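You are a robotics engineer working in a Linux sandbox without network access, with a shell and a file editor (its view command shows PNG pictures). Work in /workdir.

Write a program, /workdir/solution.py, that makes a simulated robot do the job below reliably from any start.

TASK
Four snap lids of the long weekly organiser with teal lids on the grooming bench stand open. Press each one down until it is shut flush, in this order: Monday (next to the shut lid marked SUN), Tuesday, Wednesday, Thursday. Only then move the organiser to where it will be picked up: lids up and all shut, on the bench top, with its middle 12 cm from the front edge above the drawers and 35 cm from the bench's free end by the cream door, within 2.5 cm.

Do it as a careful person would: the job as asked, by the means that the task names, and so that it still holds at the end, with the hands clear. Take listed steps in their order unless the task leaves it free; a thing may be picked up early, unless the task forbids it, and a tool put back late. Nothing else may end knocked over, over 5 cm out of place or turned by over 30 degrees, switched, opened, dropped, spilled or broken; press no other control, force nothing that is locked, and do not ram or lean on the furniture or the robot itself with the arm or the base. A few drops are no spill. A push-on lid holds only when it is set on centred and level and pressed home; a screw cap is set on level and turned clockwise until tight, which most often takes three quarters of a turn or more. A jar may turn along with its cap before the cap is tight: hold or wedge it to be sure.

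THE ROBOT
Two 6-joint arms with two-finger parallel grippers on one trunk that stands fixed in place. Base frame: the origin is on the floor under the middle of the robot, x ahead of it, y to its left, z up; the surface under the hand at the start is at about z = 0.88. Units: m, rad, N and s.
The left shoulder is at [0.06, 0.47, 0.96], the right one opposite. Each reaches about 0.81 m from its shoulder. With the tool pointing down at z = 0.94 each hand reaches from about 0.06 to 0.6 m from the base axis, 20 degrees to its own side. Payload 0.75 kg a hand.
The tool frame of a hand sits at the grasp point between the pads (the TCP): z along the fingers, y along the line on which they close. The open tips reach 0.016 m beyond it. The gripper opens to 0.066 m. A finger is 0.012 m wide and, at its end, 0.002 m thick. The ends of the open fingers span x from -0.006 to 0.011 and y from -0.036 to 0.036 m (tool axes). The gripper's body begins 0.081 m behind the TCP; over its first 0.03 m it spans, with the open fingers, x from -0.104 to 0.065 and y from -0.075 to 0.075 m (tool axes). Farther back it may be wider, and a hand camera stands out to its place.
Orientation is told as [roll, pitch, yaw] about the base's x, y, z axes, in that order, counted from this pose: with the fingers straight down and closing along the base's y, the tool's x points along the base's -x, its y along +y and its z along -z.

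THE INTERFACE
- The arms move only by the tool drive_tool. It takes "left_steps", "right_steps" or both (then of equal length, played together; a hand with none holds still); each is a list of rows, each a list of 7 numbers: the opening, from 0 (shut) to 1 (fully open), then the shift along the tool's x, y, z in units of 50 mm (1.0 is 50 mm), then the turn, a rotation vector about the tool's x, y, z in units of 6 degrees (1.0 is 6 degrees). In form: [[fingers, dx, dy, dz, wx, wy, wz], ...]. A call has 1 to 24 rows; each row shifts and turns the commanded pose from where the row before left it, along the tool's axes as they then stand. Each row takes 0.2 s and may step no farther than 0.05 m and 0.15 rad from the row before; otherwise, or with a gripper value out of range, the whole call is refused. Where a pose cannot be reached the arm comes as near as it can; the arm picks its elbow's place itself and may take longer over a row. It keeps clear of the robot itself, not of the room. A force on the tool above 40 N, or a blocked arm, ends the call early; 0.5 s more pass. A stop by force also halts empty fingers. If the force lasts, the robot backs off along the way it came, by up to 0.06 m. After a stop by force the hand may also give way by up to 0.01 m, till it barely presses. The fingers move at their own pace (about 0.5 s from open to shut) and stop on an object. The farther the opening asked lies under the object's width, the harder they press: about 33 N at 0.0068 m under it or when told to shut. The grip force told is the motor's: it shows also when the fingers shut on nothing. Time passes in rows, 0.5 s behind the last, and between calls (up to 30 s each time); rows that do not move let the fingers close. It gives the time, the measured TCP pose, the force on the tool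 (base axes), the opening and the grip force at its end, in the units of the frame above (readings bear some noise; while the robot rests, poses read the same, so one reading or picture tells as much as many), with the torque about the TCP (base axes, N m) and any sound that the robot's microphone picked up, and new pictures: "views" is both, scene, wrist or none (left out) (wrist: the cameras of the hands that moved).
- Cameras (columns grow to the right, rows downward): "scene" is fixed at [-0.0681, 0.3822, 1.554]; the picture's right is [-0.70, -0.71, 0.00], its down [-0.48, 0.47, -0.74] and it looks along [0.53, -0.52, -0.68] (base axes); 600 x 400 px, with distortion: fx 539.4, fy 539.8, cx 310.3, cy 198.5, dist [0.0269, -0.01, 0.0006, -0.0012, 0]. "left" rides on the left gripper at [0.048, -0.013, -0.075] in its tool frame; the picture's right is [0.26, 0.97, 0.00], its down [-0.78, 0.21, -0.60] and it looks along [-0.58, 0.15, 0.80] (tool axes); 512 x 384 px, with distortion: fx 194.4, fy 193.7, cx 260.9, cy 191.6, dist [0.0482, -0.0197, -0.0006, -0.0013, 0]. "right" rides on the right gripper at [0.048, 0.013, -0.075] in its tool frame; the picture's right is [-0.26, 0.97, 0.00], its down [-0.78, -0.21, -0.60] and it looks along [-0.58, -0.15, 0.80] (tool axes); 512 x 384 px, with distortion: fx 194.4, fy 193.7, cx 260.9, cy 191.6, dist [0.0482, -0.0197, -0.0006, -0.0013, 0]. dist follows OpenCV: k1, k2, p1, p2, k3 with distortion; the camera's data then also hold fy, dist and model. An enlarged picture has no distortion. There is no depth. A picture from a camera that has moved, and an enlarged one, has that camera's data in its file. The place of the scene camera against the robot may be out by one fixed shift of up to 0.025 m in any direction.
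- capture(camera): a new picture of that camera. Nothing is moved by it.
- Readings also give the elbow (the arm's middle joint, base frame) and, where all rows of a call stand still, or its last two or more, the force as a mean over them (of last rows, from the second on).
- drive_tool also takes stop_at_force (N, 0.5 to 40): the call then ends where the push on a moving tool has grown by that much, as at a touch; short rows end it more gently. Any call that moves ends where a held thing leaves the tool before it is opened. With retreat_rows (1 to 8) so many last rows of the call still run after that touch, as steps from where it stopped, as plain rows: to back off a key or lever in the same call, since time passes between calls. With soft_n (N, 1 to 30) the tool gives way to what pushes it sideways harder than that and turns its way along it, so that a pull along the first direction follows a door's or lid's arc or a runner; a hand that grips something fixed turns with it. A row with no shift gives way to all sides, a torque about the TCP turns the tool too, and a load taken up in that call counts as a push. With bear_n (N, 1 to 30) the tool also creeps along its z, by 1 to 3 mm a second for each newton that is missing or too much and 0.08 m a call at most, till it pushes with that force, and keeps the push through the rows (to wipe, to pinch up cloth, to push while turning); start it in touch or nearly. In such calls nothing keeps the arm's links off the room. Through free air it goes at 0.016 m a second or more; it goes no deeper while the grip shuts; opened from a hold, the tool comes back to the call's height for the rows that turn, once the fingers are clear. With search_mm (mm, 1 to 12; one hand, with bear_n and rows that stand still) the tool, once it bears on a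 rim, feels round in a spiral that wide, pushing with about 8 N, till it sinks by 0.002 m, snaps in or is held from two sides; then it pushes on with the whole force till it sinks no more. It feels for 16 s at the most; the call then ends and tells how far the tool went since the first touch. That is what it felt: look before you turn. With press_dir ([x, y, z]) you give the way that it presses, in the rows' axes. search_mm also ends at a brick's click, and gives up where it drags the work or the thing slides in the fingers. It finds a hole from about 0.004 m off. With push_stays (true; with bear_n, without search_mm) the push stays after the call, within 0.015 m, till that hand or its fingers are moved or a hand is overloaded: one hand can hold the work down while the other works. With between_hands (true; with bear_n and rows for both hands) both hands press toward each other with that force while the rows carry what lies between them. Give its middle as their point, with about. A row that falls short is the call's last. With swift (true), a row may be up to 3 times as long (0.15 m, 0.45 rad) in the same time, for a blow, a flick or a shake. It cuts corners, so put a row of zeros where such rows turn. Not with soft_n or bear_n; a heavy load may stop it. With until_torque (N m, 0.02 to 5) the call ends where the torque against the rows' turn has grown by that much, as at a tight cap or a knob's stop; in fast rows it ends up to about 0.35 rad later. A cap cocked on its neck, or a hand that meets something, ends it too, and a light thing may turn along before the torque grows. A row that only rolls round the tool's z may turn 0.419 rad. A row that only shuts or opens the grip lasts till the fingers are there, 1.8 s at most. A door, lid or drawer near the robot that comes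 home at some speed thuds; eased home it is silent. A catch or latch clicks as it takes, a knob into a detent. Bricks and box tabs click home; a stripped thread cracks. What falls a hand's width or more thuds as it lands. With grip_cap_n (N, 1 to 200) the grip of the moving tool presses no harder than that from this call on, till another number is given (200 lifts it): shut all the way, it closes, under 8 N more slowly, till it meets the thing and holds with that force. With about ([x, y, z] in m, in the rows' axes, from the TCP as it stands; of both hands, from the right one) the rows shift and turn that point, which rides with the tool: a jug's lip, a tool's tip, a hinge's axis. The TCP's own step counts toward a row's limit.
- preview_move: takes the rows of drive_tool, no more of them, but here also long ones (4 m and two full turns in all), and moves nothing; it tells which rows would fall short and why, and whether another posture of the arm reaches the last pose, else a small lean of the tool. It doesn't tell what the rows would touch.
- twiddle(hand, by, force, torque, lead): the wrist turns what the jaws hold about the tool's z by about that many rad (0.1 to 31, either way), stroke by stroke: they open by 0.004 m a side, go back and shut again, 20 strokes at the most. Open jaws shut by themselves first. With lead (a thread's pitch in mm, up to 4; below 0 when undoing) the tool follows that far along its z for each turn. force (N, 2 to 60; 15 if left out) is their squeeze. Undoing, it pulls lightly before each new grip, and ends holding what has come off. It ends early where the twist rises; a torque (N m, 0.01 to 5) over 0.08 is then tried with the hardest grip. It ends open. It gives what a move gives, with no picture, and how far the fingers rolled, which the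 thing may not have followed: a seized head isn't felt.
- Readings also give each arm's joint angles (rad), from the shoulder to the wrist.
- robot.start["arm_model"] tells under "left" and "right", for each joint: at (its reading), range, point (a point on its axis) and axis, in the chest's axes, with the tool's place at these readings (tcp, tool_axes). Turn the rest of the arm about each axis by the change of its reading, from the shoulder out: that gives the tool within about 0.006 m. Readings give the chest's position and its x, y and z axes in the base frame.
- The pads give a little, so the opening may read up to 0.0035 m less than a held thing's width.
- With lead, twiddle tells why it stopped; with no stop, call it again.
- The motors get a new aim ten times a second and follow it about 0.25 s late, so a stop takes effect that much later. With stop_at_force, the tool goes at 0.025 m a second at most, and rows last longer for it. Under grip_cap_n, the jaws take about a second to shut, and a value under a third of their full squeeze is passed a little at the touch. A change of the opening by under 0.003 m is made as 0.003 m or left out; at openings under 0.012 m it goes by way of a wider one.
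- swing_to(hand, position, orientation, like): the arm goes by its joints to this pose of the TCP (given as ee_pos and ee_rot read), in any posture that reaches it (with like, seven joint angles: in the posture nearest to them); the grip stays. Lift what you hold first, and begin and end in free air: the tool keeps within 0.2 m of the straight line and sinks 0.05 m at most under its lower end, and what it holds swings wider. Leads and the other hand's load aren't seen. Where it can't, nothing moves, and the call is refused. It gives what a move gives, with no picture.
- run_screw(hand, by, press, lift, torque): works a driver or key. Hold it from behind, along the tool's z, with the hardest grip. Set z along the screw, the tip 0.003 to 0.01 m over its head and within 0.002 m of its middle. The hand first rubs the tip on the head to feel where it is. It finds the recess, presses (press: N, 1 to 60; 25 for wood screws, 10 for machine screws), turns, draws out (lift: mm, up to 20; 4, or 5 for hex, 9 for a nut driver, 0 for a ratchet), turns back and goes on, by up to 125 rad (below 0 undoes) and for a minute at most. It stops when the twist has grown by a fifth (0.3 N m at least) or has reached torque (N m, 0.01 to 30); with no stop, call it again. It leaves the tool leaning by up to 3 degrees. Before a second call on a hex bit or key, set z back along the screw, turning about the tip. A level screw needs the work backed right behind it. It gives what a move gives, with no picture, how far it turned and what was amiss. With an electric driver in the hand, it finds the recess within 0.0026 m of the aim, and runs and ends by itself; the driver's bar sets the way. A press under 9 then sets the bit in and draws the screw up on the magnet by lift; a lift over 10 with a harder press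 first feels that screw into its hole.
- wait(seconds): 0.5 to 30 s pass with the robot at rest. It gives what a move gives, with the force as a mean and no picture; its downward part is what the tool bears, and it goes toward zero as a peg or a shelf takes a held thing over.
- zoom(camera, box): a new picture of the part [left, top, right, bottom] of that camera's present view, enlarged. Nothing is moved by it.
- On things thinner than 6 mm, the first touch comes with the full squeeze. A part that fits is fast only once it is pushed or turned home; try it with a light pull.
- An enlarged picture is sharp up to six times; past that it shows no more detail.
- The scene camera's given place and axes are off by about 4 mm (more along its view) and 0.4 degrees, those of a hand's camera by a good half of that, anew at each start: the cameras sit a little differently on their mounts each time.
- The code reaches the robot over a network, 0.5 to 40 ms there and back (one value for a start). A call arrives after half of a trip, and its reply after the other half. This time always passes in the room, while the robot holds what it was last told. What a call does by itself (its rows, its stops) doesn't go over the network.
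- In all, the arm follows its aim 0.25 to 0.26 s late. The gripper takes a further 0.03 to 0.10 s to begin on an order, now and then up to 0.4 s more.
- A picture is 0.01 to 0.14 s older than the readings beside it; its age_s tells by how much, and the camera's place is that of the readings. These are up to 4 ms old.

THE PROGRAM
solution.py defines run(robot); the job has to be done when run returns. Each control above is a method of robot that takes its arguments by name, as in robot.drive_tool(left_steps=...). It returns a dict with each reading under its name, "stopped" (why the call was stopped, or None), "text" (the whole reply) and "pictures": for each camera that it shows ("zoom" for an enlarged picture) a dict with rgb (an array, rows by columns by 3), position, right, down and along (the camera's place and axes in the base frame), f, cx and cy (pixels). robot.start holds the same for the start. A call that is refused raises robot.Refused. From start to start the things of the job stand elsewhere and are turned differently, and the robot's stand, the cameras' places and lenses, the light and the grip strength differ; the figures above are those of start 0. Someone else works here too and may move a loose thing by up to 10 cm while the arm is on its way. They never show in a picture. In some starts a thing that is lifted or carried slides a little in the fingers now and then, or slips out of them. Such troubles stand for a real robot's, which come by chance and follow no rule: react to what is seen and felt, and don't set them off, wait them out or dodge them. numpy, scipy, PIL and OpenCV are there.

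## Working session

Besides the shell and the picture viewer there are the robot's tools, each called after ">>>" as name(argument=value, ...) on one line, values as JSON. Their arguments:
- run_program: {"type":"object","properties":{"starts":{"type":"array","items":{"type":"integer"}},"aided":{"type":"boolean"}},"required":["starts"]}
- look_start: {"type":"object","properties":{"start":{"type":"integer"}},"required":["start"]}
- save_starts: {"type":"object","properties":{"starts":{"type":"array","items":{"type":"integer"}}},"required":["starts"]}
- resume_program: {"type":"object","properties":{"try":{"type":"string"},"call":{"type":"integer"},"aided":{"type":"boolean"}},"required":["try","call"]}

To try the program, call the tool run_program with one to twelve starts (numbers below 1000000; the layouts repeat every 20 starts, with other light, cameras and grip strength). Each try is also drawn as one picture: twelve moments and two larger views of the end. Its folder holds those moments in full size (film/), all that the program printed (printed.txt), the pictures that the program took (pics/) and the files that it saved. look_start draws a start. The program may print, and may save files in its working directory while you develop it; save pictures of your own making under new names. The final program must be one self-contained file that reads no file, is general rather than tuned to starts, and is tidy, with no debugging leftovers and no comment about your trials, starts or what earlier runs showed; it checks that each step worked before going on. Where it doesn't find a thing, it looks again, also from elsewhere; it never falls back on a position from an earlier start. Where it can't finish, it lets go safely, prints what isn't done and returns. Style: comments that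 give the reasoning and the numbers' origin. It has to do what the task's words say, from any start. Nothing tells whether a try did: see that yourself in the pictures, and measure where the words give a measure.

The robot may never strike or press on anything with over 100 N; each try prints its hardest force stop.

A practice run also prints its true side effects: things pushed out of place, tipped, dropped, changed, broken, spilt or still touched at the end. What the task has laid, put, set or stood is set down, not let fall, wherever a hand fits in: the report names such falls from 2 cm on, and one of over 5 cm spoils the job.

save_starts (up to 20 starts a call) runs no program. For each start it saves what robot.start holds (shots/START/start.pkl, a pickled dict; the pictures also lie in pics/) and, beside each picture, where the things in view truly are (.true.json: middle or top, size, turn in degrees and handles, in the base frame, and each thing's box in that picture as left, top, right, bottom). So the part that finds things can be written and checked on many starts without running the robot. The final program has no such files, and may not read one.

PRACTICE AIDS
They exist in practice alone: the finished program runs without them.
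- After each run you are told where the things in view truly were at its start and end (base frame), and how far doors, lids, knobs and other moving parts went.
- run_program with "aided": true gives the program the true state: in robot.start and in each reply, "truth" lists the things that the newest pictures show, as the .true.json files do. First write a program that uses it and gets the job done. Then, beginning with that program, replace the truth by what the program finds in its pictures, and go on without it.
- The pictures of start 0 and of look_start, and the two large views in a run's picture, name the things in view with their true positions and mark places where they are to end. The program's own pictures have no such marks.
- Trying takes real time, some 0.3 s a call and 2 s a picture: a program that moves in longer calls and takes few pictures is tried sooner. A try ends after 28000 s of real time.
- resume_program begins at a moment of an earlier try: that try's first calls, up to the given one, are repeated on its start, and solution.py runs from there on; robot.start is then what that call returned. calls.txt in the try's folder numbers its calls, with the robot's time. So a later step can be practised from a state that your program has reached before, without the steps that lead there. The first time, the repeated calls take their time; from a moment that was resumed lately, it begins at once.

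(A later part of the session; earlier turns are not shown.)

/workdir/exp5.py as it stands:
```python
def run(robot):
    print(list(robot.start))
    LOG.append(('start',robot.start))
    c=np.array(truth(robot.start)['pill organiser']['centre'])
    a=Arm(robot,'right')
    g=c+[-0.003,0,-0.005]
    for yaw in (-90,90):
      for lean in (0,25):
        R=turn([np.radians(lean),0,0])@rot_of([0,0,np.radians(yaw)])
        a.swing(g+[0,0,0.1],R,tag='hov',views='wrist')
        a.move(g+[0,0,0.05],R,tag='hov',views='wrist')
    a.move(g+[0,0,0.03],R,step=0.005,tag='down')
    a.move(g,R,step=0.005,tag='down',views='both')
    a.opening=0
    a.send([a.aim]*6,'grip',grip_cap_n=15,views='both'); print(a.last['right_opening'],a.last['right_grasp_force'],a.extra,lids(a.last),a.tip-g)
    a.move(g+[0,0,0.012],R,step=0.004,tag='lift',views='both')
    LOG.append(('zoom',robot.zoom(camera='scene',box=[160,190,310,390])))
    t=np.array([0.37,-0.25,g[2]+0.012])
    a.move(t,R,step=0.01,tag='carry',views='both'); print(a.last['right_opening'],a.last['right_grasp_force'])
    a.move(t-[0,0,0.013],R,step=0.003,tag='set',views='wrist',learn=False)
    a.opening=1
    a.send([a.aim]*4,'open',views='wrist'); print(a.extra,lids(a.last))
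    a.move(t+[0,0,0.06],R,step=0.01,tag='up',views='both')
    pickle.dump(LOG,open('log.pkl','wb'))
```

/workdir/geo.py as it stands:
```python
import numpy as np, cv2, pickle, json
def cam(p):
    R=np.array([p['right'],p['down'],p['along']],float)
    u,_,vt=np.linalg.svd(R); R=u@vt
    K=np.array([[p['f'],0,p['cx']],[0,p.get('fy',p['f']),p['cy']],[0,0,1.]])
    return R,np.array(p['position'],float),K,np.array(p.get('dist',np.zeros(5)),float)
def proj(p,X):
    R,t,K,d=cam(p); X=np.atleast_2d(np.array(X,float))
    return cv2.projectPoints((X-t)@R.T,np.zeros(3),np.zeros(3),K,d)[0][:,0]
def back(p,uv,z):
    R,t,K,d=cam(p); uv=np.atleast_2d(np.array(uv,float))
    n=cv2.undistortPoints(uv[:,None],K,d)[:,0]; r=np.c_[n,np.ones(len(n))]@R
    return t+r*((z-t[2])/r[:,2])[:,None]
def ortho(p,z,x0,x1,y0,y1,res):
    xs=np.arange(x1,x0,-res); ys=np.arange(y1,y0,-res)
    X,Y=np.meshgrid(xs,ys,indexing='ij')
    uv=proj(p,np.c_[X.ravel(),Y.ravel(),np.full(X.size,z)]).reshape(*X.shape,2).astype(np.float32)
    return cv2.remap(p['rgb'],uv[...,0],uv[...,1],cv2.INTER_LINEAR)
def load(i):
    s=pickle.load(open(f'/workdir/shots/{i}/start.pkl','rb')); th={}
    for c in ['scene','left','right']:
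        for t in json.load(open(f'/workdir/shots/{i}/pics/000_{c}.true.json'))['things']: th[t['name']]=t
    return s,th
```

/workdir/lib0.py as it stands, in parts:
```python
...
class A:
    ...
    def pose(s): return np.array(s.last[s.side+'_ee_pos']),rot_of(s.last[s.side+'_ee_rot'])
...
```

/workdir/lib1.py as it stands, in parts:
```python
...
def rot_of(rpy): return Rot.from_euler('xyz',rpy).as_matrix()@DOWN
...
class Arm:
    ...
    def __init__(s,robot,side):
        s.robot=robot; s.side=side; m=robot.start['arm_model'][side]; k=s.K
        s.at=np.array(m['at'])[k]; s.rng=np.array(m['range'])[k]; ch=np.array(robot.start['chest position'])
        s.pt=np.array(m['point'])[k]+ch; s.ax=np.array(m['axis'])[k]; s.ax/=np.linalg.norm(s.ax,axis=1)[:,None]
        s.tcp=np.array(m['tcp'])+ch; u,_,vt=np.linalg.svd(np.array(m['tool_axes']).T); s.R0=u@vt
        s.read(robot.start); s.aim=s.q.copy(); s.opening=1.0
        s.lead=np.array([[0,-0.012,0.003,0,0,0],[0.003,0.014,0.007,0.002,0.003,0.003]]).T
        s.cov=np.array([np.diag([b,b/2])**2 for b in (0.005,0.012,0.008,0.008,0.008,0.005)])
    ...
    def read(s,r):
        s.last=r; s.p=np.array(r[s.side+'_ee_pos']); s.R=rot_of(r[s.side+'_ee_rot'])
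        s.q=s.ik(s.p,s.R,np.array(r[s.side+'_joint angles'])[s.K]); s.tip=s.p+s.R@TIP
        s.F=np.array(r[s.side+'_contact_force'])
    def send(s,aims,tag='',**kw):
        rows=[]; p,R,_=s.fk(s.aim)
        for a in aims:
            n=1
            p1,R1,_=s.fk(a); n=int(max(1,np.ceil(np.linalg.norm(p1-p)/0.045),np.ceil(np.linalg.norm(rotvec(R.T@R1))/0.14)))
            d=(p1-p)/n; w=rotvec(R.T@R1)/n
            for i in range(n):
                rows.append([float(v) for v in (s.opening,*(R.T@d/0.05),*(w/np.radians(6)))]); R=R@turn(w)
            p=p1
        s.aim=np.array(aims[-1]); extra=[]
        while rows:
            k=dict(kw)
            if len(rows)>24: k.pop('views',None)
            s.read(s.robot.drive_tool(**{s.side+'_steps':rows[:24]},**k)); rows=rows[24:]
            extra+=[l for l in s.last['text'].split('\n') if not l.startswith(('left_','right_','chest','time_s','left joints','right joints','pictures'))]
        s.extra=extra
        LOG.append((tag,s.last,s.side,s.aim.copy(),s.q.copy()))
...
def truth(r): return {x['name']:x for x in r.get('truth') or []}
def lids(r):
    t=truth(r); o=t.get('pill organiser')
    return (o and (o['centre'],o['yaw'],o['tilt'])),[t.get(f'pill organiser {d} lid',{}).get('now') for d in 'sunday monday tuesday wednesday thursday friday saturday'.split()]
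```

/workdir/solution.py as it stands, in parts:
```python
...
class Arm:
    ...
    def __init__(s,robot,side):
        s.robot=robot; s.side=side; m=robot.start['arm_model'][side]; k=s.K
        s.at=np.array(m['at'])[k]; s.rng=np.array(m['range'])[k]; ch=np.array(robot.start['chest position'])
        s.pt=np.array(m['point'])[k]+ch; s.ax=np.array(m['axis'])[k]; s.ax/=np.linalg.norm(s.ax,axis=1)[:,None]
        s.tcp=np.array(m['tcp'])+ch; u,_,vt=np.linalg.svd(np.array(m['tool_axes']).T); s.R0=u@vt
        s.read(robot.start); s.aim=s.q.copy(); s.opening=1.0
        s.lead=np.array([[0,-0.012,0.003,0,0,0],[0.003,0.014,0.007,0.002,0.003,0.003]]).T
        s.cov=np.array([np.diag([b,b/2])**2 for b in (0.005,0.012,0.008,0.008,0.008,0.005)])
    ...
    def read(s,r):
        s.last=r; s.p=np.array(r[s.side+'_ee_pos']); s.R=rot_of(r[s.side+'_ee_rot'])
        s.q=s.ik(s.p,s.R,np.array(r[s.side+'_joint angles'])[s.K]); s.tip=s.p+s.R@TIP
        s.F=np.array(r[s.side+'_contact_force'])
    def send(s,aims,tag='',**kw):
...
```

View /tmp/o.png

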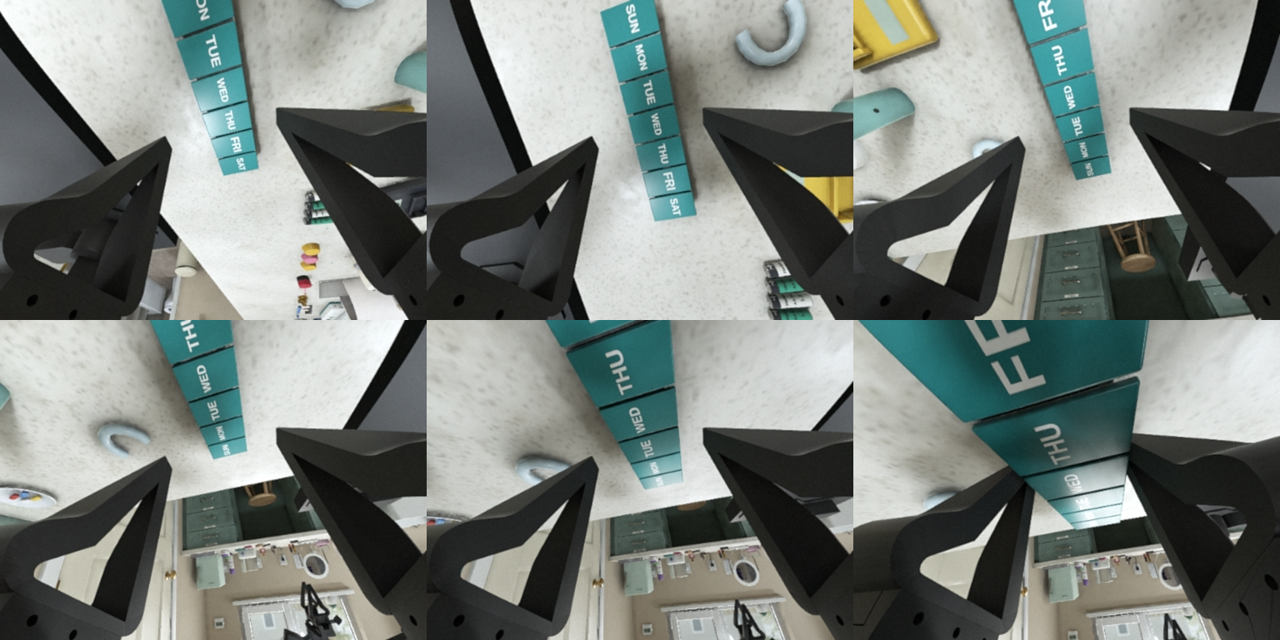

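```bash
cd /workdir; cat > vis.py <<'E'
import itertools
import cv2
import numpy as np
from scipy import ndimage, optimize
from scipy.spatial.transform import Rotation

BENCH_Z = 0.88
TIP = np.array([0.0035, 0.0, 0.016])
PITCH = 0.032
HINGE = np.array([0.0225, 0.0, 0.023])
LID = [0.0005, 0.051, 0.016, -0.0005, 0.0025]   # u0, u1, half width, n0, n1
OPEN_AT_START = np.radians([0, 75, 75, 75, 75, 0, 0])

def turn(vector):
    return cv2.Rodrigues(np.asarray(vector, float))[0]

def about_z(angle):
    return turn([0, 0, angle])

class Box:
    def __init__(self, place, yaw, lids, tilt=(0, 0)):
        self.place = np.array(place, float); self.yaw = float(yaw)
        self.lids = np.array(lids, float); self.tilt = np.array(tilt, float)
        self.quality = 0.0
    def vector(self):
        return np.r_[self.place, self.yaw, self.tilt, self.lids]
    @staticmethod
    def of(v):
        return Box(v[:3], v[3], v[6:], v[4:6])
    def on_lid(self, day, local):
        """Base-frame points from (along the lid, toward Sunday, out of its top)."""
        c, s = np.cos(self.lids[day]), np.sin(self.lids[day])
        u, v, n = np.moveaxis(np.asarray(local, float), -1, 0)
        own = np.stack([n * s - u * c, v + PITCH * (3 - day), u * s + n * c], -1) + HINGE
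        return self.place + own @ about_z(self.yaw).T

def corners():
    return np.array(list(itertools.product(LID[:2], (-LID[2], LID[2]), LID[3:])))

class View:
    def __init__(self, picture, hand=None):
        self.rgb = picture["rgb"]
        u, _, vt = np.linalg.svd(np.array([picture["right"], picture["down"], picture["along"]], float))
        self.axes = u @ vt
        self.eye = np.array(picture["position"], float)
        self.focal = np.array([picture["f"], picture.get("fy", picture["f"])], float)
        self.centre = np.array([picture["cx"], picture["cy"]], float)
        self.dist = np.array(picture.get("dist", np.zeros(5)), float)
        self.free = np.ones(self.rgb.shape[:2], np.uint8)
        self.pivot = self.eye
        self.tilt_sd = np.radians(4.0 if hand else 0.4)
        self.height_sd = 0.01 if hand else 0.02
        if hand:
            p, R, opening = hand
            self.pivot = p + R @ TIP
            for side in (-1, 1):
                pts = [(x, side * (opening / 2 + y), z) for z, xs, ys in (
                    (0.016, (-0.002, 0.010), (0, 0.002)), (-0.034, (-0.02, 0.021), (0, 0.023)),
                    (-0.047, (-0.025, 0.031), (0, 0.027)), (-0.06, (-0.028, 0.031), (0, 0.027))) for x in xs for y in ys]
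                cv2.fillConvexPoly(self.free, cv2.convexHull(self.project(p + np.array(pts) @ R.T).astype(np.int32)), 0)
            self.free = cv2.erode(self.free, np.ones((11, 11), np.uint8))
        img = cv2.GaussianBlur(self.rgb.astype(np.float32), (0, 0), 0.7)
        grey = img.mean(2)
        pale = (grey > np.percentile(grey, 75)) & (np.ptp(img, axis=2) < 0.25 * grey)
        white = np.median(img[pale], 0) if pale.any() else np.full(3, 255.0)
        r, g, b = np.moveaxis(img / white, 2, 0).astype(np.float32)
        self.light = (r + g + b) / 3
        self.teal = np.minimum(g, b * 1.1) - r
        self.mask = ((self.teal > 0.33 * g + 0.04) & (b < 1.3 * g) & (self.free > 0)).astype(np.uint8)
        self.vote = np.where(self.mask > 0, 1.0, np.where((self.teal < 0.08) & (self.light > 0.3) & (self.free > 0), -0.7, 0.0)).astype(np.float32)

    def project(self, points, tilt=(0, 0)):
        points = self.pivot + (points - self.pivot) @ turn([*tilt, 0])
        cam = (points - self.eye) @ self.axes.T
        xy = cam[..., :2] / np.maximum(cam[..., 2:], 0.005)
        x, y = xy[..., 0], xy[..., 1]
        r2 = np.minimum(x * x + y * y, 2.9)
        k1, k2, p1, p2, k3 = self.dist
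        gain = 1 + r2 * (k1 + r2 * (k2 + r2 * k3))
        bent = np.stack([x * gain + 2 * p1 * x * y + p2 * (r2 + 2 * x * x), y * gain + p1 * (r2 + 2 * y * y) + 2 * p2 * x * y], -1)
        return bent * self.focal + self.centre

    def on_level(self, pixels, z):
        K = np.array([[self.focal[0], 0, self.centre[0]], [0, self.focal[1], self.centre[1]], [0, 0, 1]])
        xy = cv2.undistortPoints(pixels.astype(np.float32)[:, None], K, self.dist)[:, 0]
        rays = np.c_[xy, np.ones(len(xy))] @ self.axes
        rays = rays[rays[:, 2] < -0.15]
        return self.eye + rays * ((z - self.eye[2]) / rays[:, 2:])

    def sample(self, image, pixels):
        return ndimage.map_coordinates(image, [pixels[..., 1], pixels[..., 0]], order=1, cval=0)

    def lid_corners(self, box):
        return self.project(np.array([box.on_lid(d, corners()) for d in range(7)]), box.tilt)

    def paint(self, quads):
        canvas = np.zeros_like(self.free)
        for quad in np.clip(quads, -3000, 3000):
            cv2.fillConvexPoly(canvas, cv2.convexHull((quad * 16).astype(np.int32)), 1, shift=4)
        return canvas

    def overlap(self, box):
        canvas = self.paint(self.lid_corners(box))
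        return cv2.mean(self.vote, canvas)[0] * cv2.countNonZero(canvas)

    def guesses(self, lids):
        count, labels = cv2.connectedComponents(cv2.dilate(self.mask, np.ones((13, 13), np.uint8)))
        blobs = []
        for k in range(1, count):
            rows, cols = np.nonzero((labels == k) & (self.mask > 0))
            pts = self.on_level(np.c_[cols, rows], BENCH_Z + 0.027)[:, :2] if len(rows) > 60 else []
            if len(pts) > 60 and np.linalg.norm(np.median(pts, 0) - [0.4, 0]) < 0.6:
                blobs.append(pts)
        blobs = sorted(blobs, key=len, reverse=True)[:4]
        groups = [np.vstack([b for b in blobs if np.linalg.norm(b.mean(0) - a.mean(0)) < 0.2]) for a in blobs[:1] if len(blobs) > 1]
        for pts in blobs[:2] + groups:
            middle, size, angle = cv2.minAreaRect(pts.astype(np.float32))
            yaw = np.radians(angle) + (np.pi / 2 if size[0] > size[1] else 0)
            for flip in (0, np.pi):
                yield Box([*middle, BENCH_Z], yaw + flip, lids)

    def climb(self, box):
        best, score = box, self.overlap(box)
        for step in (0.032, 0.016, 0.008, 0.004, 0.002):
            for _ in range(6):
                moves = [(s * step * about_z(best.yaw)[:, k], 0) for k in (0, 1) for s in (-1, 1)] + [(0, s * step * 8) for s in (-1, 1)]
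                if step < 0.01:
                    ray = (best.place - self.eye) / np.linalg.norm(best.place - self.eye)
                    moves += [(s * step * ray, 0) for s in (-1, 1)]
                tried = [Box(best.place + d, best.yaw + a, best.lids, best.tilt) for d, a in moves]
                scores = [self.overlap(b) for b in tried]
                if max(scores) <= score:
                    break
                best, score = tried[int(np.argmax(scores))], max(scores)
        return best, score

    def swing_lids(self, box):
        for day in range(7):
            angles = np.r_[box.lids[day], np.radians(np.arange(0, 121, 7.5))]
            scores = []
            for box.lids[day] in angles:
                scores.append(self.overlap(box))
            area = cv2.countNonZero(self.paint(self.lid_corners(box)[3:4]))
            scores[0] += 0.12 * area + 10
            box.lids[day] = angles[int(np.argmax(scores))]

    def outline(self, box):
        quads = self.lid_corners(box)
        painted = cv2.morphologyEx(self.paint(quads), cv2.MORPH_CLOSE, np.ones((3, 3), np.uint8))
        days, local, normals = [], [], []
        for day, quad in enumerate(quads):
            hull = cv2.convexHull(quad.astype(np.float32), returnPoints=False)[:, 0]
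            for i, j in zip(hull, np.roll(hull, 1)):
                length = np.linalg.norm(quad[j] - quad[i])
                if length < 8: continue
                n = (quad[j] - quad[i])[::-1] * [1, -1] / length
                n *= np.sign(n @ (quad[i] - quad.mean(0)))
                for f in np.linspace(0.15, 0.85, int(np.clip(length / 4, 3, 12))):
                    days.append(day); local.append(corners()[i] * (1 - f) + corners()[j] * f); normals.append(n)
        days, local, normals = np.array(days), np.array(local).reshape(-1, 3), np.array(normals).reshape(-1, 2)
        px = self.project(box.on_lid(days.astype(int), local), box.tilt)
        keep = (self.sample(painted, px + 3 * normals) == 0) & (self.sample(self.free, px + 4 * normals) > 0) & (self.sample(self.free, px - 4 * normals) > 0)
        return days[keep].astype(int), local[keep], normals[keep], px[keep]

    def edges(self, px, normals, reach):
        steps = np.arange(-reach - 1.5, reach + 1.6, 0.5)
        line = px[:, None] + steps[None, :, None] * normals[:, None]
        teal = self.sample(self.teal, line)
        drop = (teal[:, :-6] - teal[:, 6:]) * (self.sample(self.free, line)[:, 6:] > 0)
        drop = ndimage.gaussian_filter1d(drop, 1, axis=1)
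        at = np.argmax(drop * (1 - 0.4 * np.abs(steps[3:-3]) / reach), 1)
        near = (np.abs(np.arange(drop.shape[1]) - at[:, None]) <= 3) * np.maximum(drop - 0.6 * drop[np.arange(len(at)), at][:, None], 0)
        shift = (near @ steps[3:-3]) / (near.sum(1) + 1e-9)
        return px + shift[:, None] * normals, drop[np.arange(len(at)), at] > 0.04

    def refine(self, box, loose):
        lids = box.lids.copy()
        sd = np.r_[1, 1, self.height_sd, 10, self.tilt_sd, self.tilt_sd, np.where(loose, 0.2, 0.003)]
        prior = np.r_[box.place[:2], BENCH_Z, box.yaw, 0, 0, lids]
        for reach in (10, 6, 4, 3):
            days, local, normals, px = self.outline(box)
            if len(days) < 20:
                box.quality = 0; return box
            seen, ok = self.edges(px, normals, reach)
            def misfit(v):
                b = Box.of(v)
                return np.r_[((self.project(b.on_lid(days, local), b.tilt) - seen) * normals).sum(1) * ok, (v - prior) / sd]
            fit = optimize.least_squares(misfit, box.vector(), loss="soft_l1", f_scale=reach / 6, x_scale=np.r_[[0.1] * 3, [1] * 10], max_nfev=15)
            box = Box.of(fit.x)
        good = ok & (np.abs(fit.fun[:len(days)]) < 1.5)
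        box.quality = good.mean(); box.points = int(good.sum()); box.rms = np.sqrt(np.mean(fit.fun[:len(days)][good] ** 2))
        box.seen = np.bincount(days[good], minlength=7)
        box.dbg = (days, local, normals, seen, good)
        return box

    def find(self, last=None):
        lids = OPEN_AT_START if last is None else last.lids
        starts = list(self.guesses(lids))
        if last is not None:
            starts.append(Box(last.place, last.yaw, lids, last.tilt))
        if not starts: return None
        box, _ = max((self.climb(b) for b in starts), key=lambda pair: pair[1])
        box = self.refine(box, np.abs(box.lids) > 0.1)
        self.swing_lids(box)
        box = self.refine(box, np.array([0, 1, 1, 1, 1, 0, 0], bool) | (box.lids > 0.1))
        return box
E
cat > t1.py <<'E'
import vis,pickle,time,sys
from vis import *
from lib1 import rot_of,truth
from PIL import Image
np.set_printoptions(linewidth=200,suppress=True)
def view_of(r,c):
    hand=None if c not in('left','right') else (np.array(r[c+'_ee_pos']),rot_of(r[c+'_ee_rot']),r[c+'_opening'])
    return View(r['pictures'][c],hand)
def draw(v,b):
    im=v.rgb.copy(); im[v.free==0]=im[v.free==0]//2+[60,0,60]
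    im=cv2.resize(im,None,fx=2,fy=2,interpolation=cv2.INTER_CUBIC)
    if b is not None:
        for q in v.lid_corners(b): cv2.polylines(im,[cv2.convexHull(np.clip((q*2+.5)*16,-1e5,1e5).astype(np.int32))],True,(255,255,0),1,cv2.LINE_AA,4)
        if hasattr(b,'dbg'):
            for p,g in zip(b.dbg[3],b.dbg[4]): cv2.circle(im,tuple((p*2+1).astype(int)),2,(0,255,0) if g else (255,0,0),-1)
    return im
DAYS='sunday monday tuesday wednesday thursday friday saturday'.split()
def true_box(t):
    o=t['pill organiser']
    return Box(np.array(o['centre'])-[0,0,0.011],np.radians(o['yaw']+90),np.radians([t.get(f'pill organiser {d} lid',{}).get('now',0) for d in DAYS]))
if __name__=='__main__':
  ims=[];D=[]
  for run in ('006_start9','008_start9'):
    for e in pickle.load(open(f'runs/{run}/log.pkl','rb')):
        r=e[1]
        if 'right' in r.get('pictures',{}) and e[0] in('look','behind','hov','up'):
            v=view_of(r,'right'); tb=true_box(truth(r)); t=time.time()
            b=v.find(Box(tb.place+[0.005,0.005,0],tb.yaw,tb.lids))
            b.yaw=(b.yaw+np.pi/2)%np.pi-np.pi/2
            print(f'{e[0]:7s}',((b.place-tb.place)*1e3).round(1),np.degrees([b.yaw-tb.yaw,*b.tilt]).round(1),np.degrees(b.lids-tb.lids).round(1),round(b.quality,2),b.points,round(b.rms,2),round(time.time()-t,1))
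            ims.append(draw(v,b)); D.append((v,b))
  Image.fromarray(np.vstack([np.hstack([ims[0],ims[1]]),np.hstack([ims[5],ims[-7]])])).resize((1536,1152)).save('/tmp/o.png')
E
python3 t1.py
```

```text
look    [-1.1  1.5  1.1] [ 0.4 -1.6 -1.3] [-0.  -2.9 -2.7 -2.4  3.2  0.2 -0.1] 0.84 154 0.55 0.4
behind  [-11.8   2.7   7.1] [ 0.  -1.3 15.7] [-0.  14.5 14.7 14.9 14.9 -0.   0. ] 0.95 137 0.17 0.4
up      [-1.5  4.9 -3.1] [-1.   0.  -0.2] [ -0.1  -0.1  52.3 -18.5  -1.4   0.4  -0.1] 0.88 147 0.62 0.4
look    [-0.5  2.5 -1. ] [ 0.1 -1.2 -1.2] [-0.   1.2 -1.3 39.6  2.9  0.1 -0.1] 0.86 144 0.56 0.4
up      [-0.8  4.6 -2. ] [-0.2 -0.3 -1.2] [-0.1 -0.1 -0.2 64.2 -0.8  0.2 -0. ] 0.93 168 0.47 0.2
look    [-0.2  1.8 -1.5] [ 0.7 -1.3 -1.2] [-0.   1.2  1.1 -1.   3.9  0.1 -0.1] 0.85 138 0.55 0.3
up      [-0.3  5.4 -0.9] [ 0.1 -0.6 -1.7] [-0.1 -0.2 -0.3 -0.3  3.8  0.1  0. ] 0.88 160 0.3 0.2
look    [ 0.7  2.9 -2.1] [ 0.8 -1.4 -1.4] [-0.  -0.   0.7  0.4 13.8  0.1 -0.1] 0.85 148 0.39 0.3
up      [-0.2  2.  -4.1] [ 0.  -1.1  0. ] [-0.   0.1  0.1  0.  -0.1  0.   0. ] 1.0 148 0.09 0.2
look    [ 1.   3.6 -1.3] [ 0.3 -1.2 -2. ] [-0.   0.4  0.2  0.3  0.3  0.  -0. ] 1.0 149 0.15 0.2
hov     [ 1.5  0.9 -2.1] [-0.4 -1.4  0.5] [ 0.  -1.9 -1.5  0.6  3.6  0.  -0. ] 1.0 105 0.13 0.2
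hov     [ 2.   0.4 -2.1] [-0.4 -1.2  0.4] [ 0.  -0.8 -0.7  2.   1.7 -0.  -0. ] 1.0 111 0.15 0.2
hov     [-4.5  2.6 -0.2] [-0.6  0.1  0.8] [ 0.  -0.7 -1.8 -2.3 -2.8 -0.   0. ] 1.0 140 0.13 0.3
hov     [ 3.2  0.3 -1.1] [-0.7 -0.5 -0.2] [ 0.  -0.3 -0.6 -0.6  0.3  0.  -0. ] 1.0 146 0.12 0.2
hov     [-9.4  3.7 -3.3] [-0.4 -0.1  0.7] [ 0.  -1.  -0.8 -0.4 -0.3  0.   0. ] 1.0 109 0.13 0.2
hov     [-2.8  2.5 -2.6] [-0.5 -0.6  0.6] [-0.  -0.3 -0.5 -0.5 -0.6  0.   0. ] 1.0 115 0.13 0.2
hov     [-2.1  3.5 -2.2] [-0.9 -0.   0.6] [-0.   0.1  0.5 -0.1 -0.5  0.   0. ] 1.0 84 0.15 0.2
hov     [-17.3 -31.1   7.2] [-1.  -0.6 26.3] [-0.  -0.2 -0.   0.1  0.8  0.   0. ] 0.86 75 0.15 0.3
up      [-8.4  1.7 -2.2] [-1.3 -0.2  0.7] [-0.  -0.5 -0.   0.4  0.1 -0.   0. ] 1.0 88 0.16 0.2
```

View /tmp/o.png

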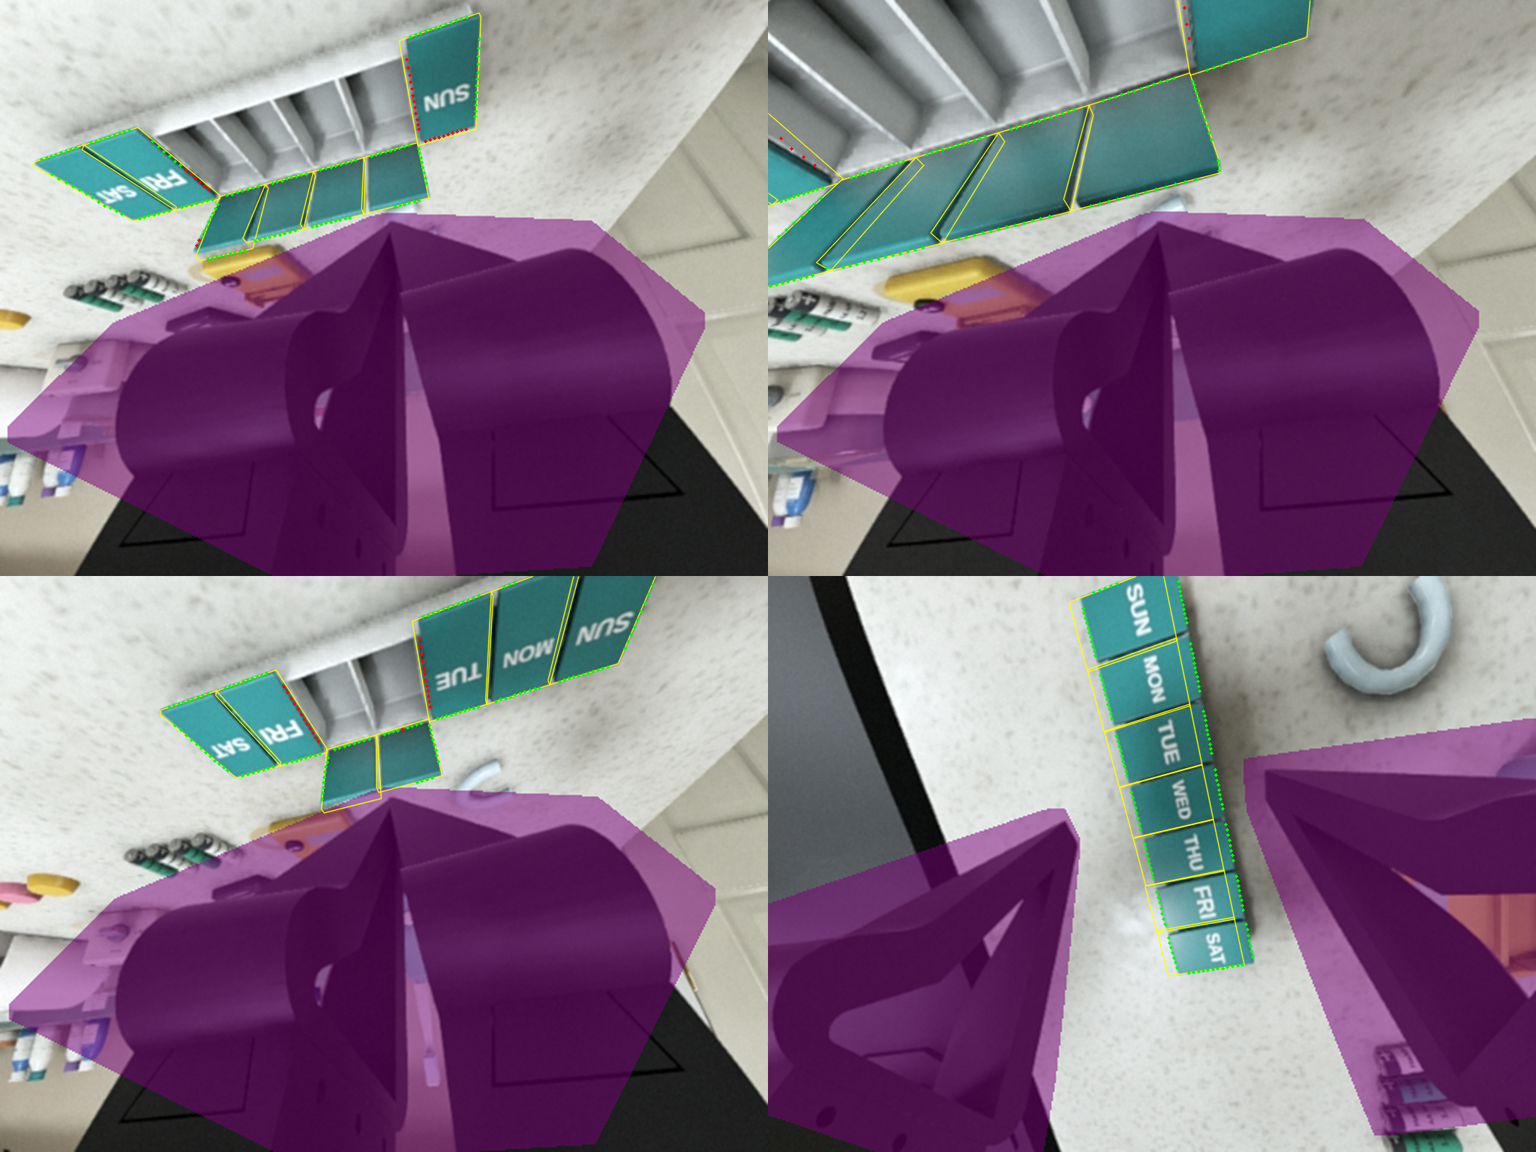

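```bash
cd /workdir; cat > t2.py <<'E'
from t1 import *
vis.LID[:]=[0.0005,0.051,0.015,-0.0005,0.0025]
D=[]
for run in ('006_start9','008_start9'):
    for e in pickle.load(open(f'runs/{run}/log.pkl','rb')):
        r=e[1]
        if 'right' in r.get('pictures',{}) and e[0] in('look','behind','hov','up','arc1'):
            v=view_of(r,'right'); tb=true_box(truth(r)); b=v.refine(Box(tb.place,tb.yaw,tb.lids,np.radians([-1,-1])),np.zeros(7,bool)); b=v.refine(b,np.zeros(7,bool)); b.lids=tb.lids.copy()
            D.append([v,b,tb,e[0]])
for it in range(2):
    L0=np.array(vis.LID); obs=[]
    for v,b,tb,_ in D:
        days,local,n,px=v.outline(b); seen,ok=v.edges(px,n,3)
        fr=np.c_[(local[:,0]-L0[0])/(L0[1]-L0[0]),local[:,1]/L0[2],(local[:,2]-L0[3])/(L0[4]-L0[3])]
        obs.append((days[ok],fr[ok],n[ok],seen[ok]))
    def f(x):
        L=x[:5]; out=[]
        for k,((v,b,tb,_),(days,fr,n,seen)) in enumerate(zip(D,obs)):
            bb=Box.of(np.r_[x[6+6*k:12+6*k],b.lids]); local=np.c_[L[0]+fr[:,0]*(L[1]-L[0]),fr[:,1]*L[2],L[3]+fr[:,2]*(L[4]-L[3])]
            out.append(((v.project(bb.on_lid(days,local),bb.tilt)-seen)*n).sum(1)+x[5])
        return np.concatenate(out)
    x0=np.r_[L0,0,np.concatenate([d[1].vector()[:6] for d in D])]
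    fit=optimize.least_squares(f,x0,loss='soft_l1',f_scale=0.3,x_scale='jac',max_nfev=12)
    print(fit.x[:6]*1e3,np.median(np.abs(fit.fun)))
    vis.LID[:]=fit.x[:5]
    for k,d in enumerate(D): d[1]=Box.of(np.r_[fit.x[6+6*k:12+6*k],d[1].lids])
for v,b,tb,tag in D: print(f'{tag:7s}',((b.place-tb.place)*1e3).round(1),np.degrees([b.yaw-tb.yaw,*b.tilt]).round(1))
E
python3 t2.py
```

```text
[   0.82131505   51.14889333   14.84897799   -0.3326792     2.04047109 -277.09936884] 0.09850815709747779
[   0.8476953    51.07452688   14.78456293   -0.3466838     1.89183445 -206.51182537] 0.09822008276524574
look    [-2.8  4.8 -1.4] [-0.4 -0.3 -0. ]
behind  [-3.8  4.1 -0.3] [-0.2 -0.6  0.4]
arc1    [-4.1  4.4 -0.5] [-0.2 -0.4 -0. ]
up      [-2.9  4.   0.7] [-0.4 -0.8 -1.4]
look    [-0.5  4.   0.9] [-0.3 -0.9 -1.9]
arc1    [-3.5  4.1  0. ] [-0.2 -0.8 -1.1]
up      [-2.4  3.6  0.5] [ 0.1 -0.8 -1.3]
look    [-0.5  3.1  1. ] [ 0.2 -0.9 -1.8]
arc1    [-3.1  3.6  0.1] [ 0.2 -0.9 -1. ]
up      [-2.1  4.6  0.9] [ 0.4 -0.9 -1.2]
look    [-0.2  4.   0.9] [ 0.3 -0.9 -1.8]
arc1    [-2.6  4.3 -0.2] [-0.3 -0.7 -0.1]
up      [-1.4  0.4 -4. ] [-0.1 -1.   1.6]
look    [-0.6  3.6  1.3] [ 0.2 -1.2 -2. ]
hov     [0.9 3.7 0.4] [-0.4 -0.5  1.1]
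hov     [1.6 3.4 0.3] [-0.5 -0.5  1.6]
hov     [6.6 2.6 2.5] [-0.6  0.1 -2.3]
hov     [3.4 0.4 1. ] [-0.7 -0.4 -0.1]
hov     [-2.9  0.5 -0.3] [-0.4 -0.8  0.7]
hov     [-1.4 -0.3 -0.3] [-0.4 -1.2 -1.2]
hov     [-2.1  1.3  0.2] [-0.8 -0.4  0.6]
hov     [-1.6 -1.5 -0.2] [-0.8 -0.9  0.4]
up      [-1.9 -1.3 -0. ] [-1.3 -0.8  0.8]
```

```bash
cd /workdir; python3 - <<'E'
s=open('vis.py').read()
s=s.replace("LID = [0.0005, 0.051, 0.016, -0.0005, 0.0025]","LID = [0.0008, 0.051, 0.0148, -0.0004, 0.002]")
s=s.replace("np.where(loose, 0.2, 0.003)","np.where(loose, 0.03, 0.003)")
s=s.replace("""            starts.append(Box(last.place, last.yaw, lids, last.tilt))
""","""            if lids.max() < 0.3:
                starts = [b for b in starts if np.cos(b.yaw - last.yaw) > 0]
            starts.append(Box(last.place, last.yaw, lids, last.tilt))
""")
s=s.replace("np.ones((3, 3), np.uint8))\n        days","np.ones((5, 5), np.uint8))\n        days")
s=s.replace("keep = (self.sample(painted, px + 3 * normals) == 0)","keep = (self.sample(painted, px + 2.5 * normals) == 0) & (self.sample(painted, px + 6 * normals) == 0)")
s=s.replace("if length < 8: continue","if length < 5: continue")
open('vis.py','w').write(s)
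E
cat > t3.py <<'E'
from t1 import *
from geo import load
for i in range(20):
    s,th=load(i); tb=true_box(th); out=[]
    for c in ('scene','left','right'):
        v=view_of(s,c); b=v.find()
        if b is None or b.quality==0: out.append(f'{c[0]} -'); continue
        out.append(f"{c[0]} {((b.place-tb.place)*1e3).round(0).astype(int)} {np.degrees([(b.yaw-tb.yaw+np.pi)%(2*np.pi)-np.pi,*b.tilt]).round(1)} L{np.abs(np.degrees(b.lids-tb.lids)).max():.0f} q{b.quality:.2f} n{b.points}")
    print(i,' | '.join(out))
E
python3 t3.py
```

```text
0 s [17 -4 12] [-0.1  0.2 -0.1] L1 q1.00 n88 | l [ 1  0 -1] [5.1 3.2 4.3] L0 q1.00 n59 | r [ 0  3 -2] [-1.3 -0.6 -1.3] L0 q1.00 n26
1 s [ 2 10 -1] [-0.4 -0.6  0.2] L1 q1.00 n80 | l - | r [ 32 -92  73] [90.5 -0.6  2.3] L120 q0.49 n20
2 s [ 5 -3  6] [0.4 0.1 0.1] L1 q1.00 n57 | l - | r [ 3 -5  4] [ 1.   1.3 -2.1] L1 q1.00 n45
3 s [-8 -4  2] [ 0.6 -0.5 -0.1] L1 q1.00 n90 | l [87 32  4] [50.5 -0.9 -8.6] L1 q0.46 n11 | r [10  5  1] [ 1.2 -0.1 -2.7] L0 q1.00 n35
4 s [ 8  5 18] [-0.3  0.2  0.4] L2 q1.00 n96 | l [ 9 12  0] [ 3.3  2.8 -7. ] L0 q1.00 n30 | r [ 24 -11  -1] [-7.1  0.4 -0.7] L0 q1.00 n24
5 s [ 3  6 -2] [ 0.6 -0.4 -0.1] L1 q0.92 n85 | l - | r [5 0 2] [-1.5 -0.3 -1.3] L2 q1.00 n45
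6 s [-4  0 -4] [-0.3 -0.8  0.2] L0 q1.00 n85 | l [ 0 -1 -1] [-0.9 -0.8 -1.4] L1 q1.00 n31 | r [ 8 -1 -1] [1.5 1.8 0.5] L2 q1.00 n42
7 s [-9  1  9] [0.2 0.6 0. ] L90 q0.93 n92 | l - | r [4 0 1] [ 2.7  2.6 -0.6] L1 q1.00 n37
8 s [-10  -1   9] [-0.2  0.2  0. ] L1 q1.00 n92 | l - | r [  35  -22 -117] [-90.3  13.5  25.8] L73 q0.49 n28
9 s [ 4 11 12] [0.1 0.2 0. ] L1 q0.96 n99 | l - | r -
10 s [-10  -5   2] [0.2 0.2 0.1] L0 q1.00 n92 | l - | r [13 -6  0] [-0.3  3.7  1.5] L1 q1.00 n39
11 s [ 4  4 11] [-0.2 -0.1 -0. ] L1 q1.00 n81 | l - | r [  23 -101  140] [101.8 -10.   -5.4] L82 q0.78 n21
12 s [-16   1   5] [-0.2 -0.   0.1] L2 q0.98 n61 | l - | r [ 9 -3  3] [-0.1  0.5 -2.6] L1 q1.00 n46
13 s [7 7 2] [-0.6 -0.1 -0. ] L1 q1.00 n81 | l [124  62  -4] [-91.2  -8.6  -5.3] L61 q0.42 n28 | r [-13  -2  -2] [-4.2  1.5  5. ] L1 q0.96 n46
14 s [10 -4 10] [-0.3 -0.2  0.1] L1 q0.99 n84 | l - | r -
15 s [ 2 -4 12] [ 0.3 -0.5 -0. ] L1 q1.00 n90 | l [ 6  7 -1] [-2.5 -1.9 -2.9] L0 q1.00 n31 | r [15  7  1] [-1.   1.  -1.5] L0 q1.00 n35
16 s [ 1 -9 -6] [-0.  -0.7  0.2] L1 q0.99 n95 | l - | r [  8 -10  -3] [-0.8  3.4 -2.8] L0 q1.00 n41
17 s [ -2 -14   2] [-0.1 -0.7  0.1] L1 q1.00 n99 | l [132  14   0] [ 53.8   0.7 -12.3] L3 q0.50 n15 | r [ 11 -13  -2] [ 0.6  2.2 -3.9] L0 q1.00 n31
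18 s [  7 -11  17] [ 0.  -0.1  0.6] L0 q1.00 n98 | l - | r [-5 -2 -1] [ 0.8 -0.4 -2.2] L0 q1.00 n45
19 s [ 4 -3  3] [-0.1 -0.4 -0.1] L1 q1.00 n83 | l [ 6  6 -4] [ 2.1  0.2 -1.7] L1 q1.00 n36 | r [-5  8  1] [ 0.7 -0.1  0.9] L0 q1.00 n45
```

```bash
cd /workdir; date; cat > main.py <<'E'
"""Shut the four open lids of the weekly pill organiser, then carry it to its place.

The organiser is found by fitting a model of its seven lids to their teal outline. The
scene camera gives its rough place and its true heading; the hand's own camera gives its
place relative to the fingertips, whatever the error of the arm's readings. Each lid is
folded down with the shut fingertips and pressed until it clicks. The goal is measured
from the bench's corner, as the right hand's camera sees it from above.

Units: metres, radians and newtons, in the base frame unless said otherwise.
"""
import itertools

import cv2
import numpy as np
from scipy import ndimage, optimize
from scipy.spatial.transform import Rotation

# From the task.
BENCH_Z = 0.88
FROM_FRONT_EDGE, FROM_FREE_END, TOLERANCE = 0.12, 0.35, 0.025
DAYS = ["Sunday", "Monday", "Tuesday", "Wednesday", "Thursday", "Friday", "Saturday"]
TO_SHUT = [1, 2, 3, 4]

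# The organiser's measures. Its own axes: x toward the hinges, y toward Sunday, z up from
# the middle of its underside. A lid's axes: from the hinge outward, toward Sunday, out of its top.
PITCH = 0.032
HINGE = np.array([0.0225, 0.0, 0.023])
LID_CORNERS = np.array(list(itertools.product((0.0008, 0.051), (-0.0148, 0.0148), (-0.0004, 0.002))))
LIDS_AS_LEFT = np.radians([0, 75, 75, 75, 75, 0, 0])
GRIP_POINT = np.array([-0.003, 0.0, 0.007])  # mid-width with the lids' 6 mm tabs; tips clear of the bench
GRIP_OPENING = (0.040, 0.057)                # it is 0.050 wide with the tabs, and the pads give a little
FLUSH = np.radians(1.5)                      # 1.3 mm at a lid's front edge

# The hand, in tool axes.
DOWN = np.diag([-1.0, 1.0, -1.0])
TIP = np.array([0.0035, 0.0, 0.016])
CAMERA = np.array([0.048, 0.0, -0.075])
# Cross-sections of one finger: z, the span in x, and the thickness from its pad outward.
FINGER = [(0.016, (-0.002, 0.010), 0.002), (-0.034, (-0.020, 0.021), 0.023), (-0.050, (-0.027, 0.031), 0.027)]
UP = np.array([0.0, 0.0, 1.0])


class GiveUp(Exception):
    """The job cannot be finished; the message says what stands in the way."""


def turn(vector):
    return cv2.Rodrigues(np.asarray(vector, float))[0]


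def turn_of(matrix):
    return Rotation.from_matrix(matrix).as_rotvec()


def about(axis, angle):
    return turn(np.eye(3)["xyz".index(axis)] * angle)


def squared_up(axes):
    """The rotation nearest to a matrix of rounded axes."""
    u, _, vt = np.linalg.svd(np.array(axes, float))
    return u @ vt


def wrapped(angle):
    return (angle + np.pi) % (2 * np.pi) - np.pi


class Arm:
    """One arm, steered by its fingertips, with its joints' sag and friction fed forward."""

    JOINTS = [0, 1, 3, 4, 5, 6]  # the third of the seven readings is a dummy

    def __init__(self, robot, side):
        self.robot, self.side = robot, side
        self.sign = 1 if side == "left" else -1
        model, chest = robot.start["arm_model"][side], np.array(robot.start["chest position"])
        self.zero = np.array(model["at"])[self.JOINTS]
        self.limits = np.array(model["range"])[self.JOINTS]
        self.points = np.array(model["point"])[self.JOINTS] + chest
        self.axes = np.array(model["axis"])[self.JOINTS]
        self.axes /= np.linalg.norm(self.axes, axis=1)[:, None]
        self.tcp, self.tool = np.array(model["tcp"]) + chest, squared_up(model["tool_axes"]).T
        self.wrist_to_tcp = np.linalg.norm(self.tcp - self.points[4])
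        # A joint rests behind its aim by a sag plus a friction band against its last motion.
        # These are typical values (sag, band); a Kalman filter adapts them after each free move.
        self.lag = np.array([[0, 3], [-12, 14], [2, 7], [0, 2], [0, 3], [0, 3]]) * 1e-3
        self.lag_cov = np.array([np.diag([sd, sd / 2]) ** 2 for sd in np.array([5, 12, 8, 8, 8, 5]) * 1e-3])
        self.skew = np.zeros(3)  # turn about the fingertips from the hand as read to the true hand
        self.fingers, self.clicks, self.parked = 1.0, 0, False
        self.read(robot.start)
        self.aim = self.q.copy()

    def forward(self, q):
        """TCP place, tool axes and Jacobian at the joint angles q."""
        rot, shift, points, axes = np.eye(3), np.zeros(3), [], []
        for point, axis, angle in zip(self.points, self.axes, q - self.zero):
            points.append(rot @ point + shift)
            axes.append(rot @ axis)
            rot = rot @ turn(axis * angle)
            shift = points[-1] - rot @ point
        tcp = rot @ self.tcp + shift
        return tcp, rot @ self.tool, np.vstack([np.cross(axes, tcp - np.array(points)).T, np.transpose(axes)])

    def inverse(self, tcp, rot, q):
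        """The joint angles nearest to q that give this pose."""
        for _ in range(60):
            now, now_rot, jac = self.forward(q)
            error = np.r_[tcp - now, turn_of(rot @ now_rot.T)]
            if np.abs(error).max() < 1e-6:
                break
            step = np.linalg.solve(jac.T @ jac + 1e-5 * np.eye(6), jac.T @ error)
            q = q + step * min(1, 0.3 / np.abs(step).max())
        return q

    def posture(self, tip, rot):
        """Elbow-up joint angles for a pose, with the wrist's roll nearest to its middle."""
        out = tip - 0.2 * rot[:, 2] - self.points[1]
        q = np.array([-self.sign * np.arctan2(out[1], out[0]), 0.3, 1.2, 0, 1.3, 0])
        _, near, jac = self.forward(q)
        across = near.T @ rot[:, 0]
        q[5] = np.arctan2(across[1], across[0]) * np.sign(jac[3:, 5] @ near[:, 2])
        return self.inverse(tip - rot @ TIP, rot, q)

    def strain(self, poses):
        """Cost of holding these (tip, axes) poses; infinite if one is out of reach.

        Shoulder to wrist is 0.606 at full stretch. Toward that, friction reads as a large
        force and small errors of the joints grow, so more than 0.555 is avoided.
        """
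        stretch = max(np.linalg.norm(tip - rot @ (TIP + self.wrist_to_tcp * UP) - self.points[1]) for tip, rot in poses)
        if stretch > 0.595:
            return np.inf
        for tip, rot in poses:
            q = self.posture(tip, rot)
            if (q < self.limits[:, 0] + 0.1).any() or (q > self.limits[:, 1] - 0.1).any():
                return np.inf
        return 600 * max(0.0, stretch - 0.555)

    def read(self, reply):
        self.reply = reply
        self.tcp_now = np.array(reply[self.side + "_ee_pos"])
        self.rot_read = Rotation.from_euler("xyz", reply[self.side + "_ee_rot"]).as_matrix() @ DOWN
        self.q = self.inverse(self.tcp_now, self.rot_read, np.array(reply[self.side + "_joint angles"])[self.JOINTS])
        self.tip = self.tcp_now + self.rot_read @ TIP
        self.force = np.array(reply[self.side + "_contact_force"])
        self.opening = reply[self.side + "_opening"]

    def send(self, aims, **options):
        """Drive through a list of joint aims. False if the robot stopped or fell short."""
        rows, (place, rot, _) = [], self.forward(self.aim)
        for aim in aims:
            target, target_rot, _ = self.forward(aim)
            shift, twist = target - place, turn_of(rot.T @ target_rot)
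            count = int(max(np.linalg.norm(shift) / 0.045, np.linalg.norm(twist) / 0.14)) + 1
            for _ in range(count):
                rows.append(np.r_[self.fingers, rot.T @ shift / count / 0.05, np.degrees(twist) / count / 6].tolist())
                rot = rot @ turn(twist / count)
            place = target
        for first in range(0, len(rows), 24):
            self.read(self.robot.drive_tool(**{self.side + "_steps": rows[first:first + 24]}, **options))
            self.clicks += "click" in self.reply["text"]
            if self.reply["stopped"] or "out of reach" in self.reply["text"]:
                # The robot now aims at about where the arm is; the sag has to be learnt afresh.
                self.aim = self.q.copy()
                self.lag_cov[:, 0, 0] += 0.01 ** 2
                return False
        self.aim = aims[-1]
        return True

    def hold(self, rows=1, **options):
        return self.send([self.aim] * rows, **options)

    def move(self, tips, rot, step=0.02, free=True):
        """Take the fingertips along straight lines to the true tool axes rot, step per row.

        free says that nothing is touched at the end, so that the error left is the joints' own.
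        """
        rot = turn(-self.skew) @ rot
        start, start_rot = self.tip, self.rot_read
        q, reached, aim, way, aims = self.q, self.q.copy(), self.aim, np.zeros(6), []
        for tip in np.atleast_2d(tips):
            twist = turn_of(start_rot.T @ rot)
            count = int(max(np.linalg.norm(tip - start) / step, np.linalg.norm(twist) / 0.08)) + 1
            for part in np.arange(1, count + 1) / count:
                here = start_rot @ turn(twist * part)
                q = self.inverse(start + (tip - start) * part - here @ TIP, here, q)
                moves = np.abs(q - reached) > 0.002  # less is within the readings' rounding
                way[moves], reached[moves] = np.sign(q - reached)[moves], q[moves]
                aim = np.where(moves, q + self.lag[:, 0] + way * self.lag[:, 1], aim)
                aims.append(aim)
            start, start_rot = tip, rot
        done = self.send(aims)
        if done and free:
            self.learn(way)
        return done

    def learn(self, way):
        for joint in np.flatnonzero(way):
            h, cov = np.array([1, way[joint]]), self.lag_cov[joint] + np.diag([0.002, 0.0005]) ** 2
            gain = cov @ h / (h @ cov @ h + 0.002 ** 2)
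            self.lag[joint] += gain * (self.aim[joint] - self.q[joint] - h @ self.lag[joint])
            self.lag_cov[joint] = cov - np.outer(gain, h @ cov)

    def rise(self, height):
        """Straight up, until the fingertips are this far over the bench."""
        if self.tip[2] < BENCH_Z + height - 0.005:
            self.move(np.r_[self.tip[:2], BENCH_Z + height], turn(self.skew) @ self.rot_read, step=0.015)

    def travel(self, tip, rot):
        """To a pose in free air, over the tops of open lids (0.073); far ones go by the joints."""
        self.parked = False
        for pace in (0.1, 0.05, 0.03):
            self.rise(min(0.11, tip[2] - BENCH_Z))
            goal = self.posture(tip, turn(-self.skew) @ rot)
            if np.abs(goal - self.q).max() > 0.45:
                goal = goal + self.lag[:, 0] + np.sign(goal - self.q) * self.lag[:, 1]
                count = int(np.abs(goal - self.aim).max() / pace) + 1
                if not self.send(list(np.linspace(self.aim, goal, count + 1)[1:])):
                    continue
            if self.move(tip, rot, step=pace / 4):
                return
        raise GiveUp(f"the {self.side} arm is stopped on its way")

    def park(self):
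        """Out to its own side, in front of its shoulder, clear of the work and of the cameras."""
        if not self.parked:
            self.travel(np.array([0.28, 0.52 * self.sign, BENCH_Z + 0.2]), DOWN)
            self.parked = True


class Organiser:
    """An estimate of the organiser, with the skew of the camera that it was seen through."""

    def __init__(self, place, yaw, lids, skew=(0, 0, 0)):
        self.place, self.yaw = np.array(place, float), float(yaw)
        self.lids, self.skew = np.array(lids, float), np.array(skew, float)
        self.axes = about("z", self.yaw)

    def shifted(self, shift=0.0, angle=0.0):
        return Organiser(self.place + shift, self.yaw + angle, self.lids, self.skew)

    def point(self, own):
        return self.place + np.asarray(own) @ self.axes.T

    def on_lid(self, day, local):
        """Points given in a lid's axes."""
        cos, sin = np.cos(self.lids[day]), np.sin(self.lids[day])
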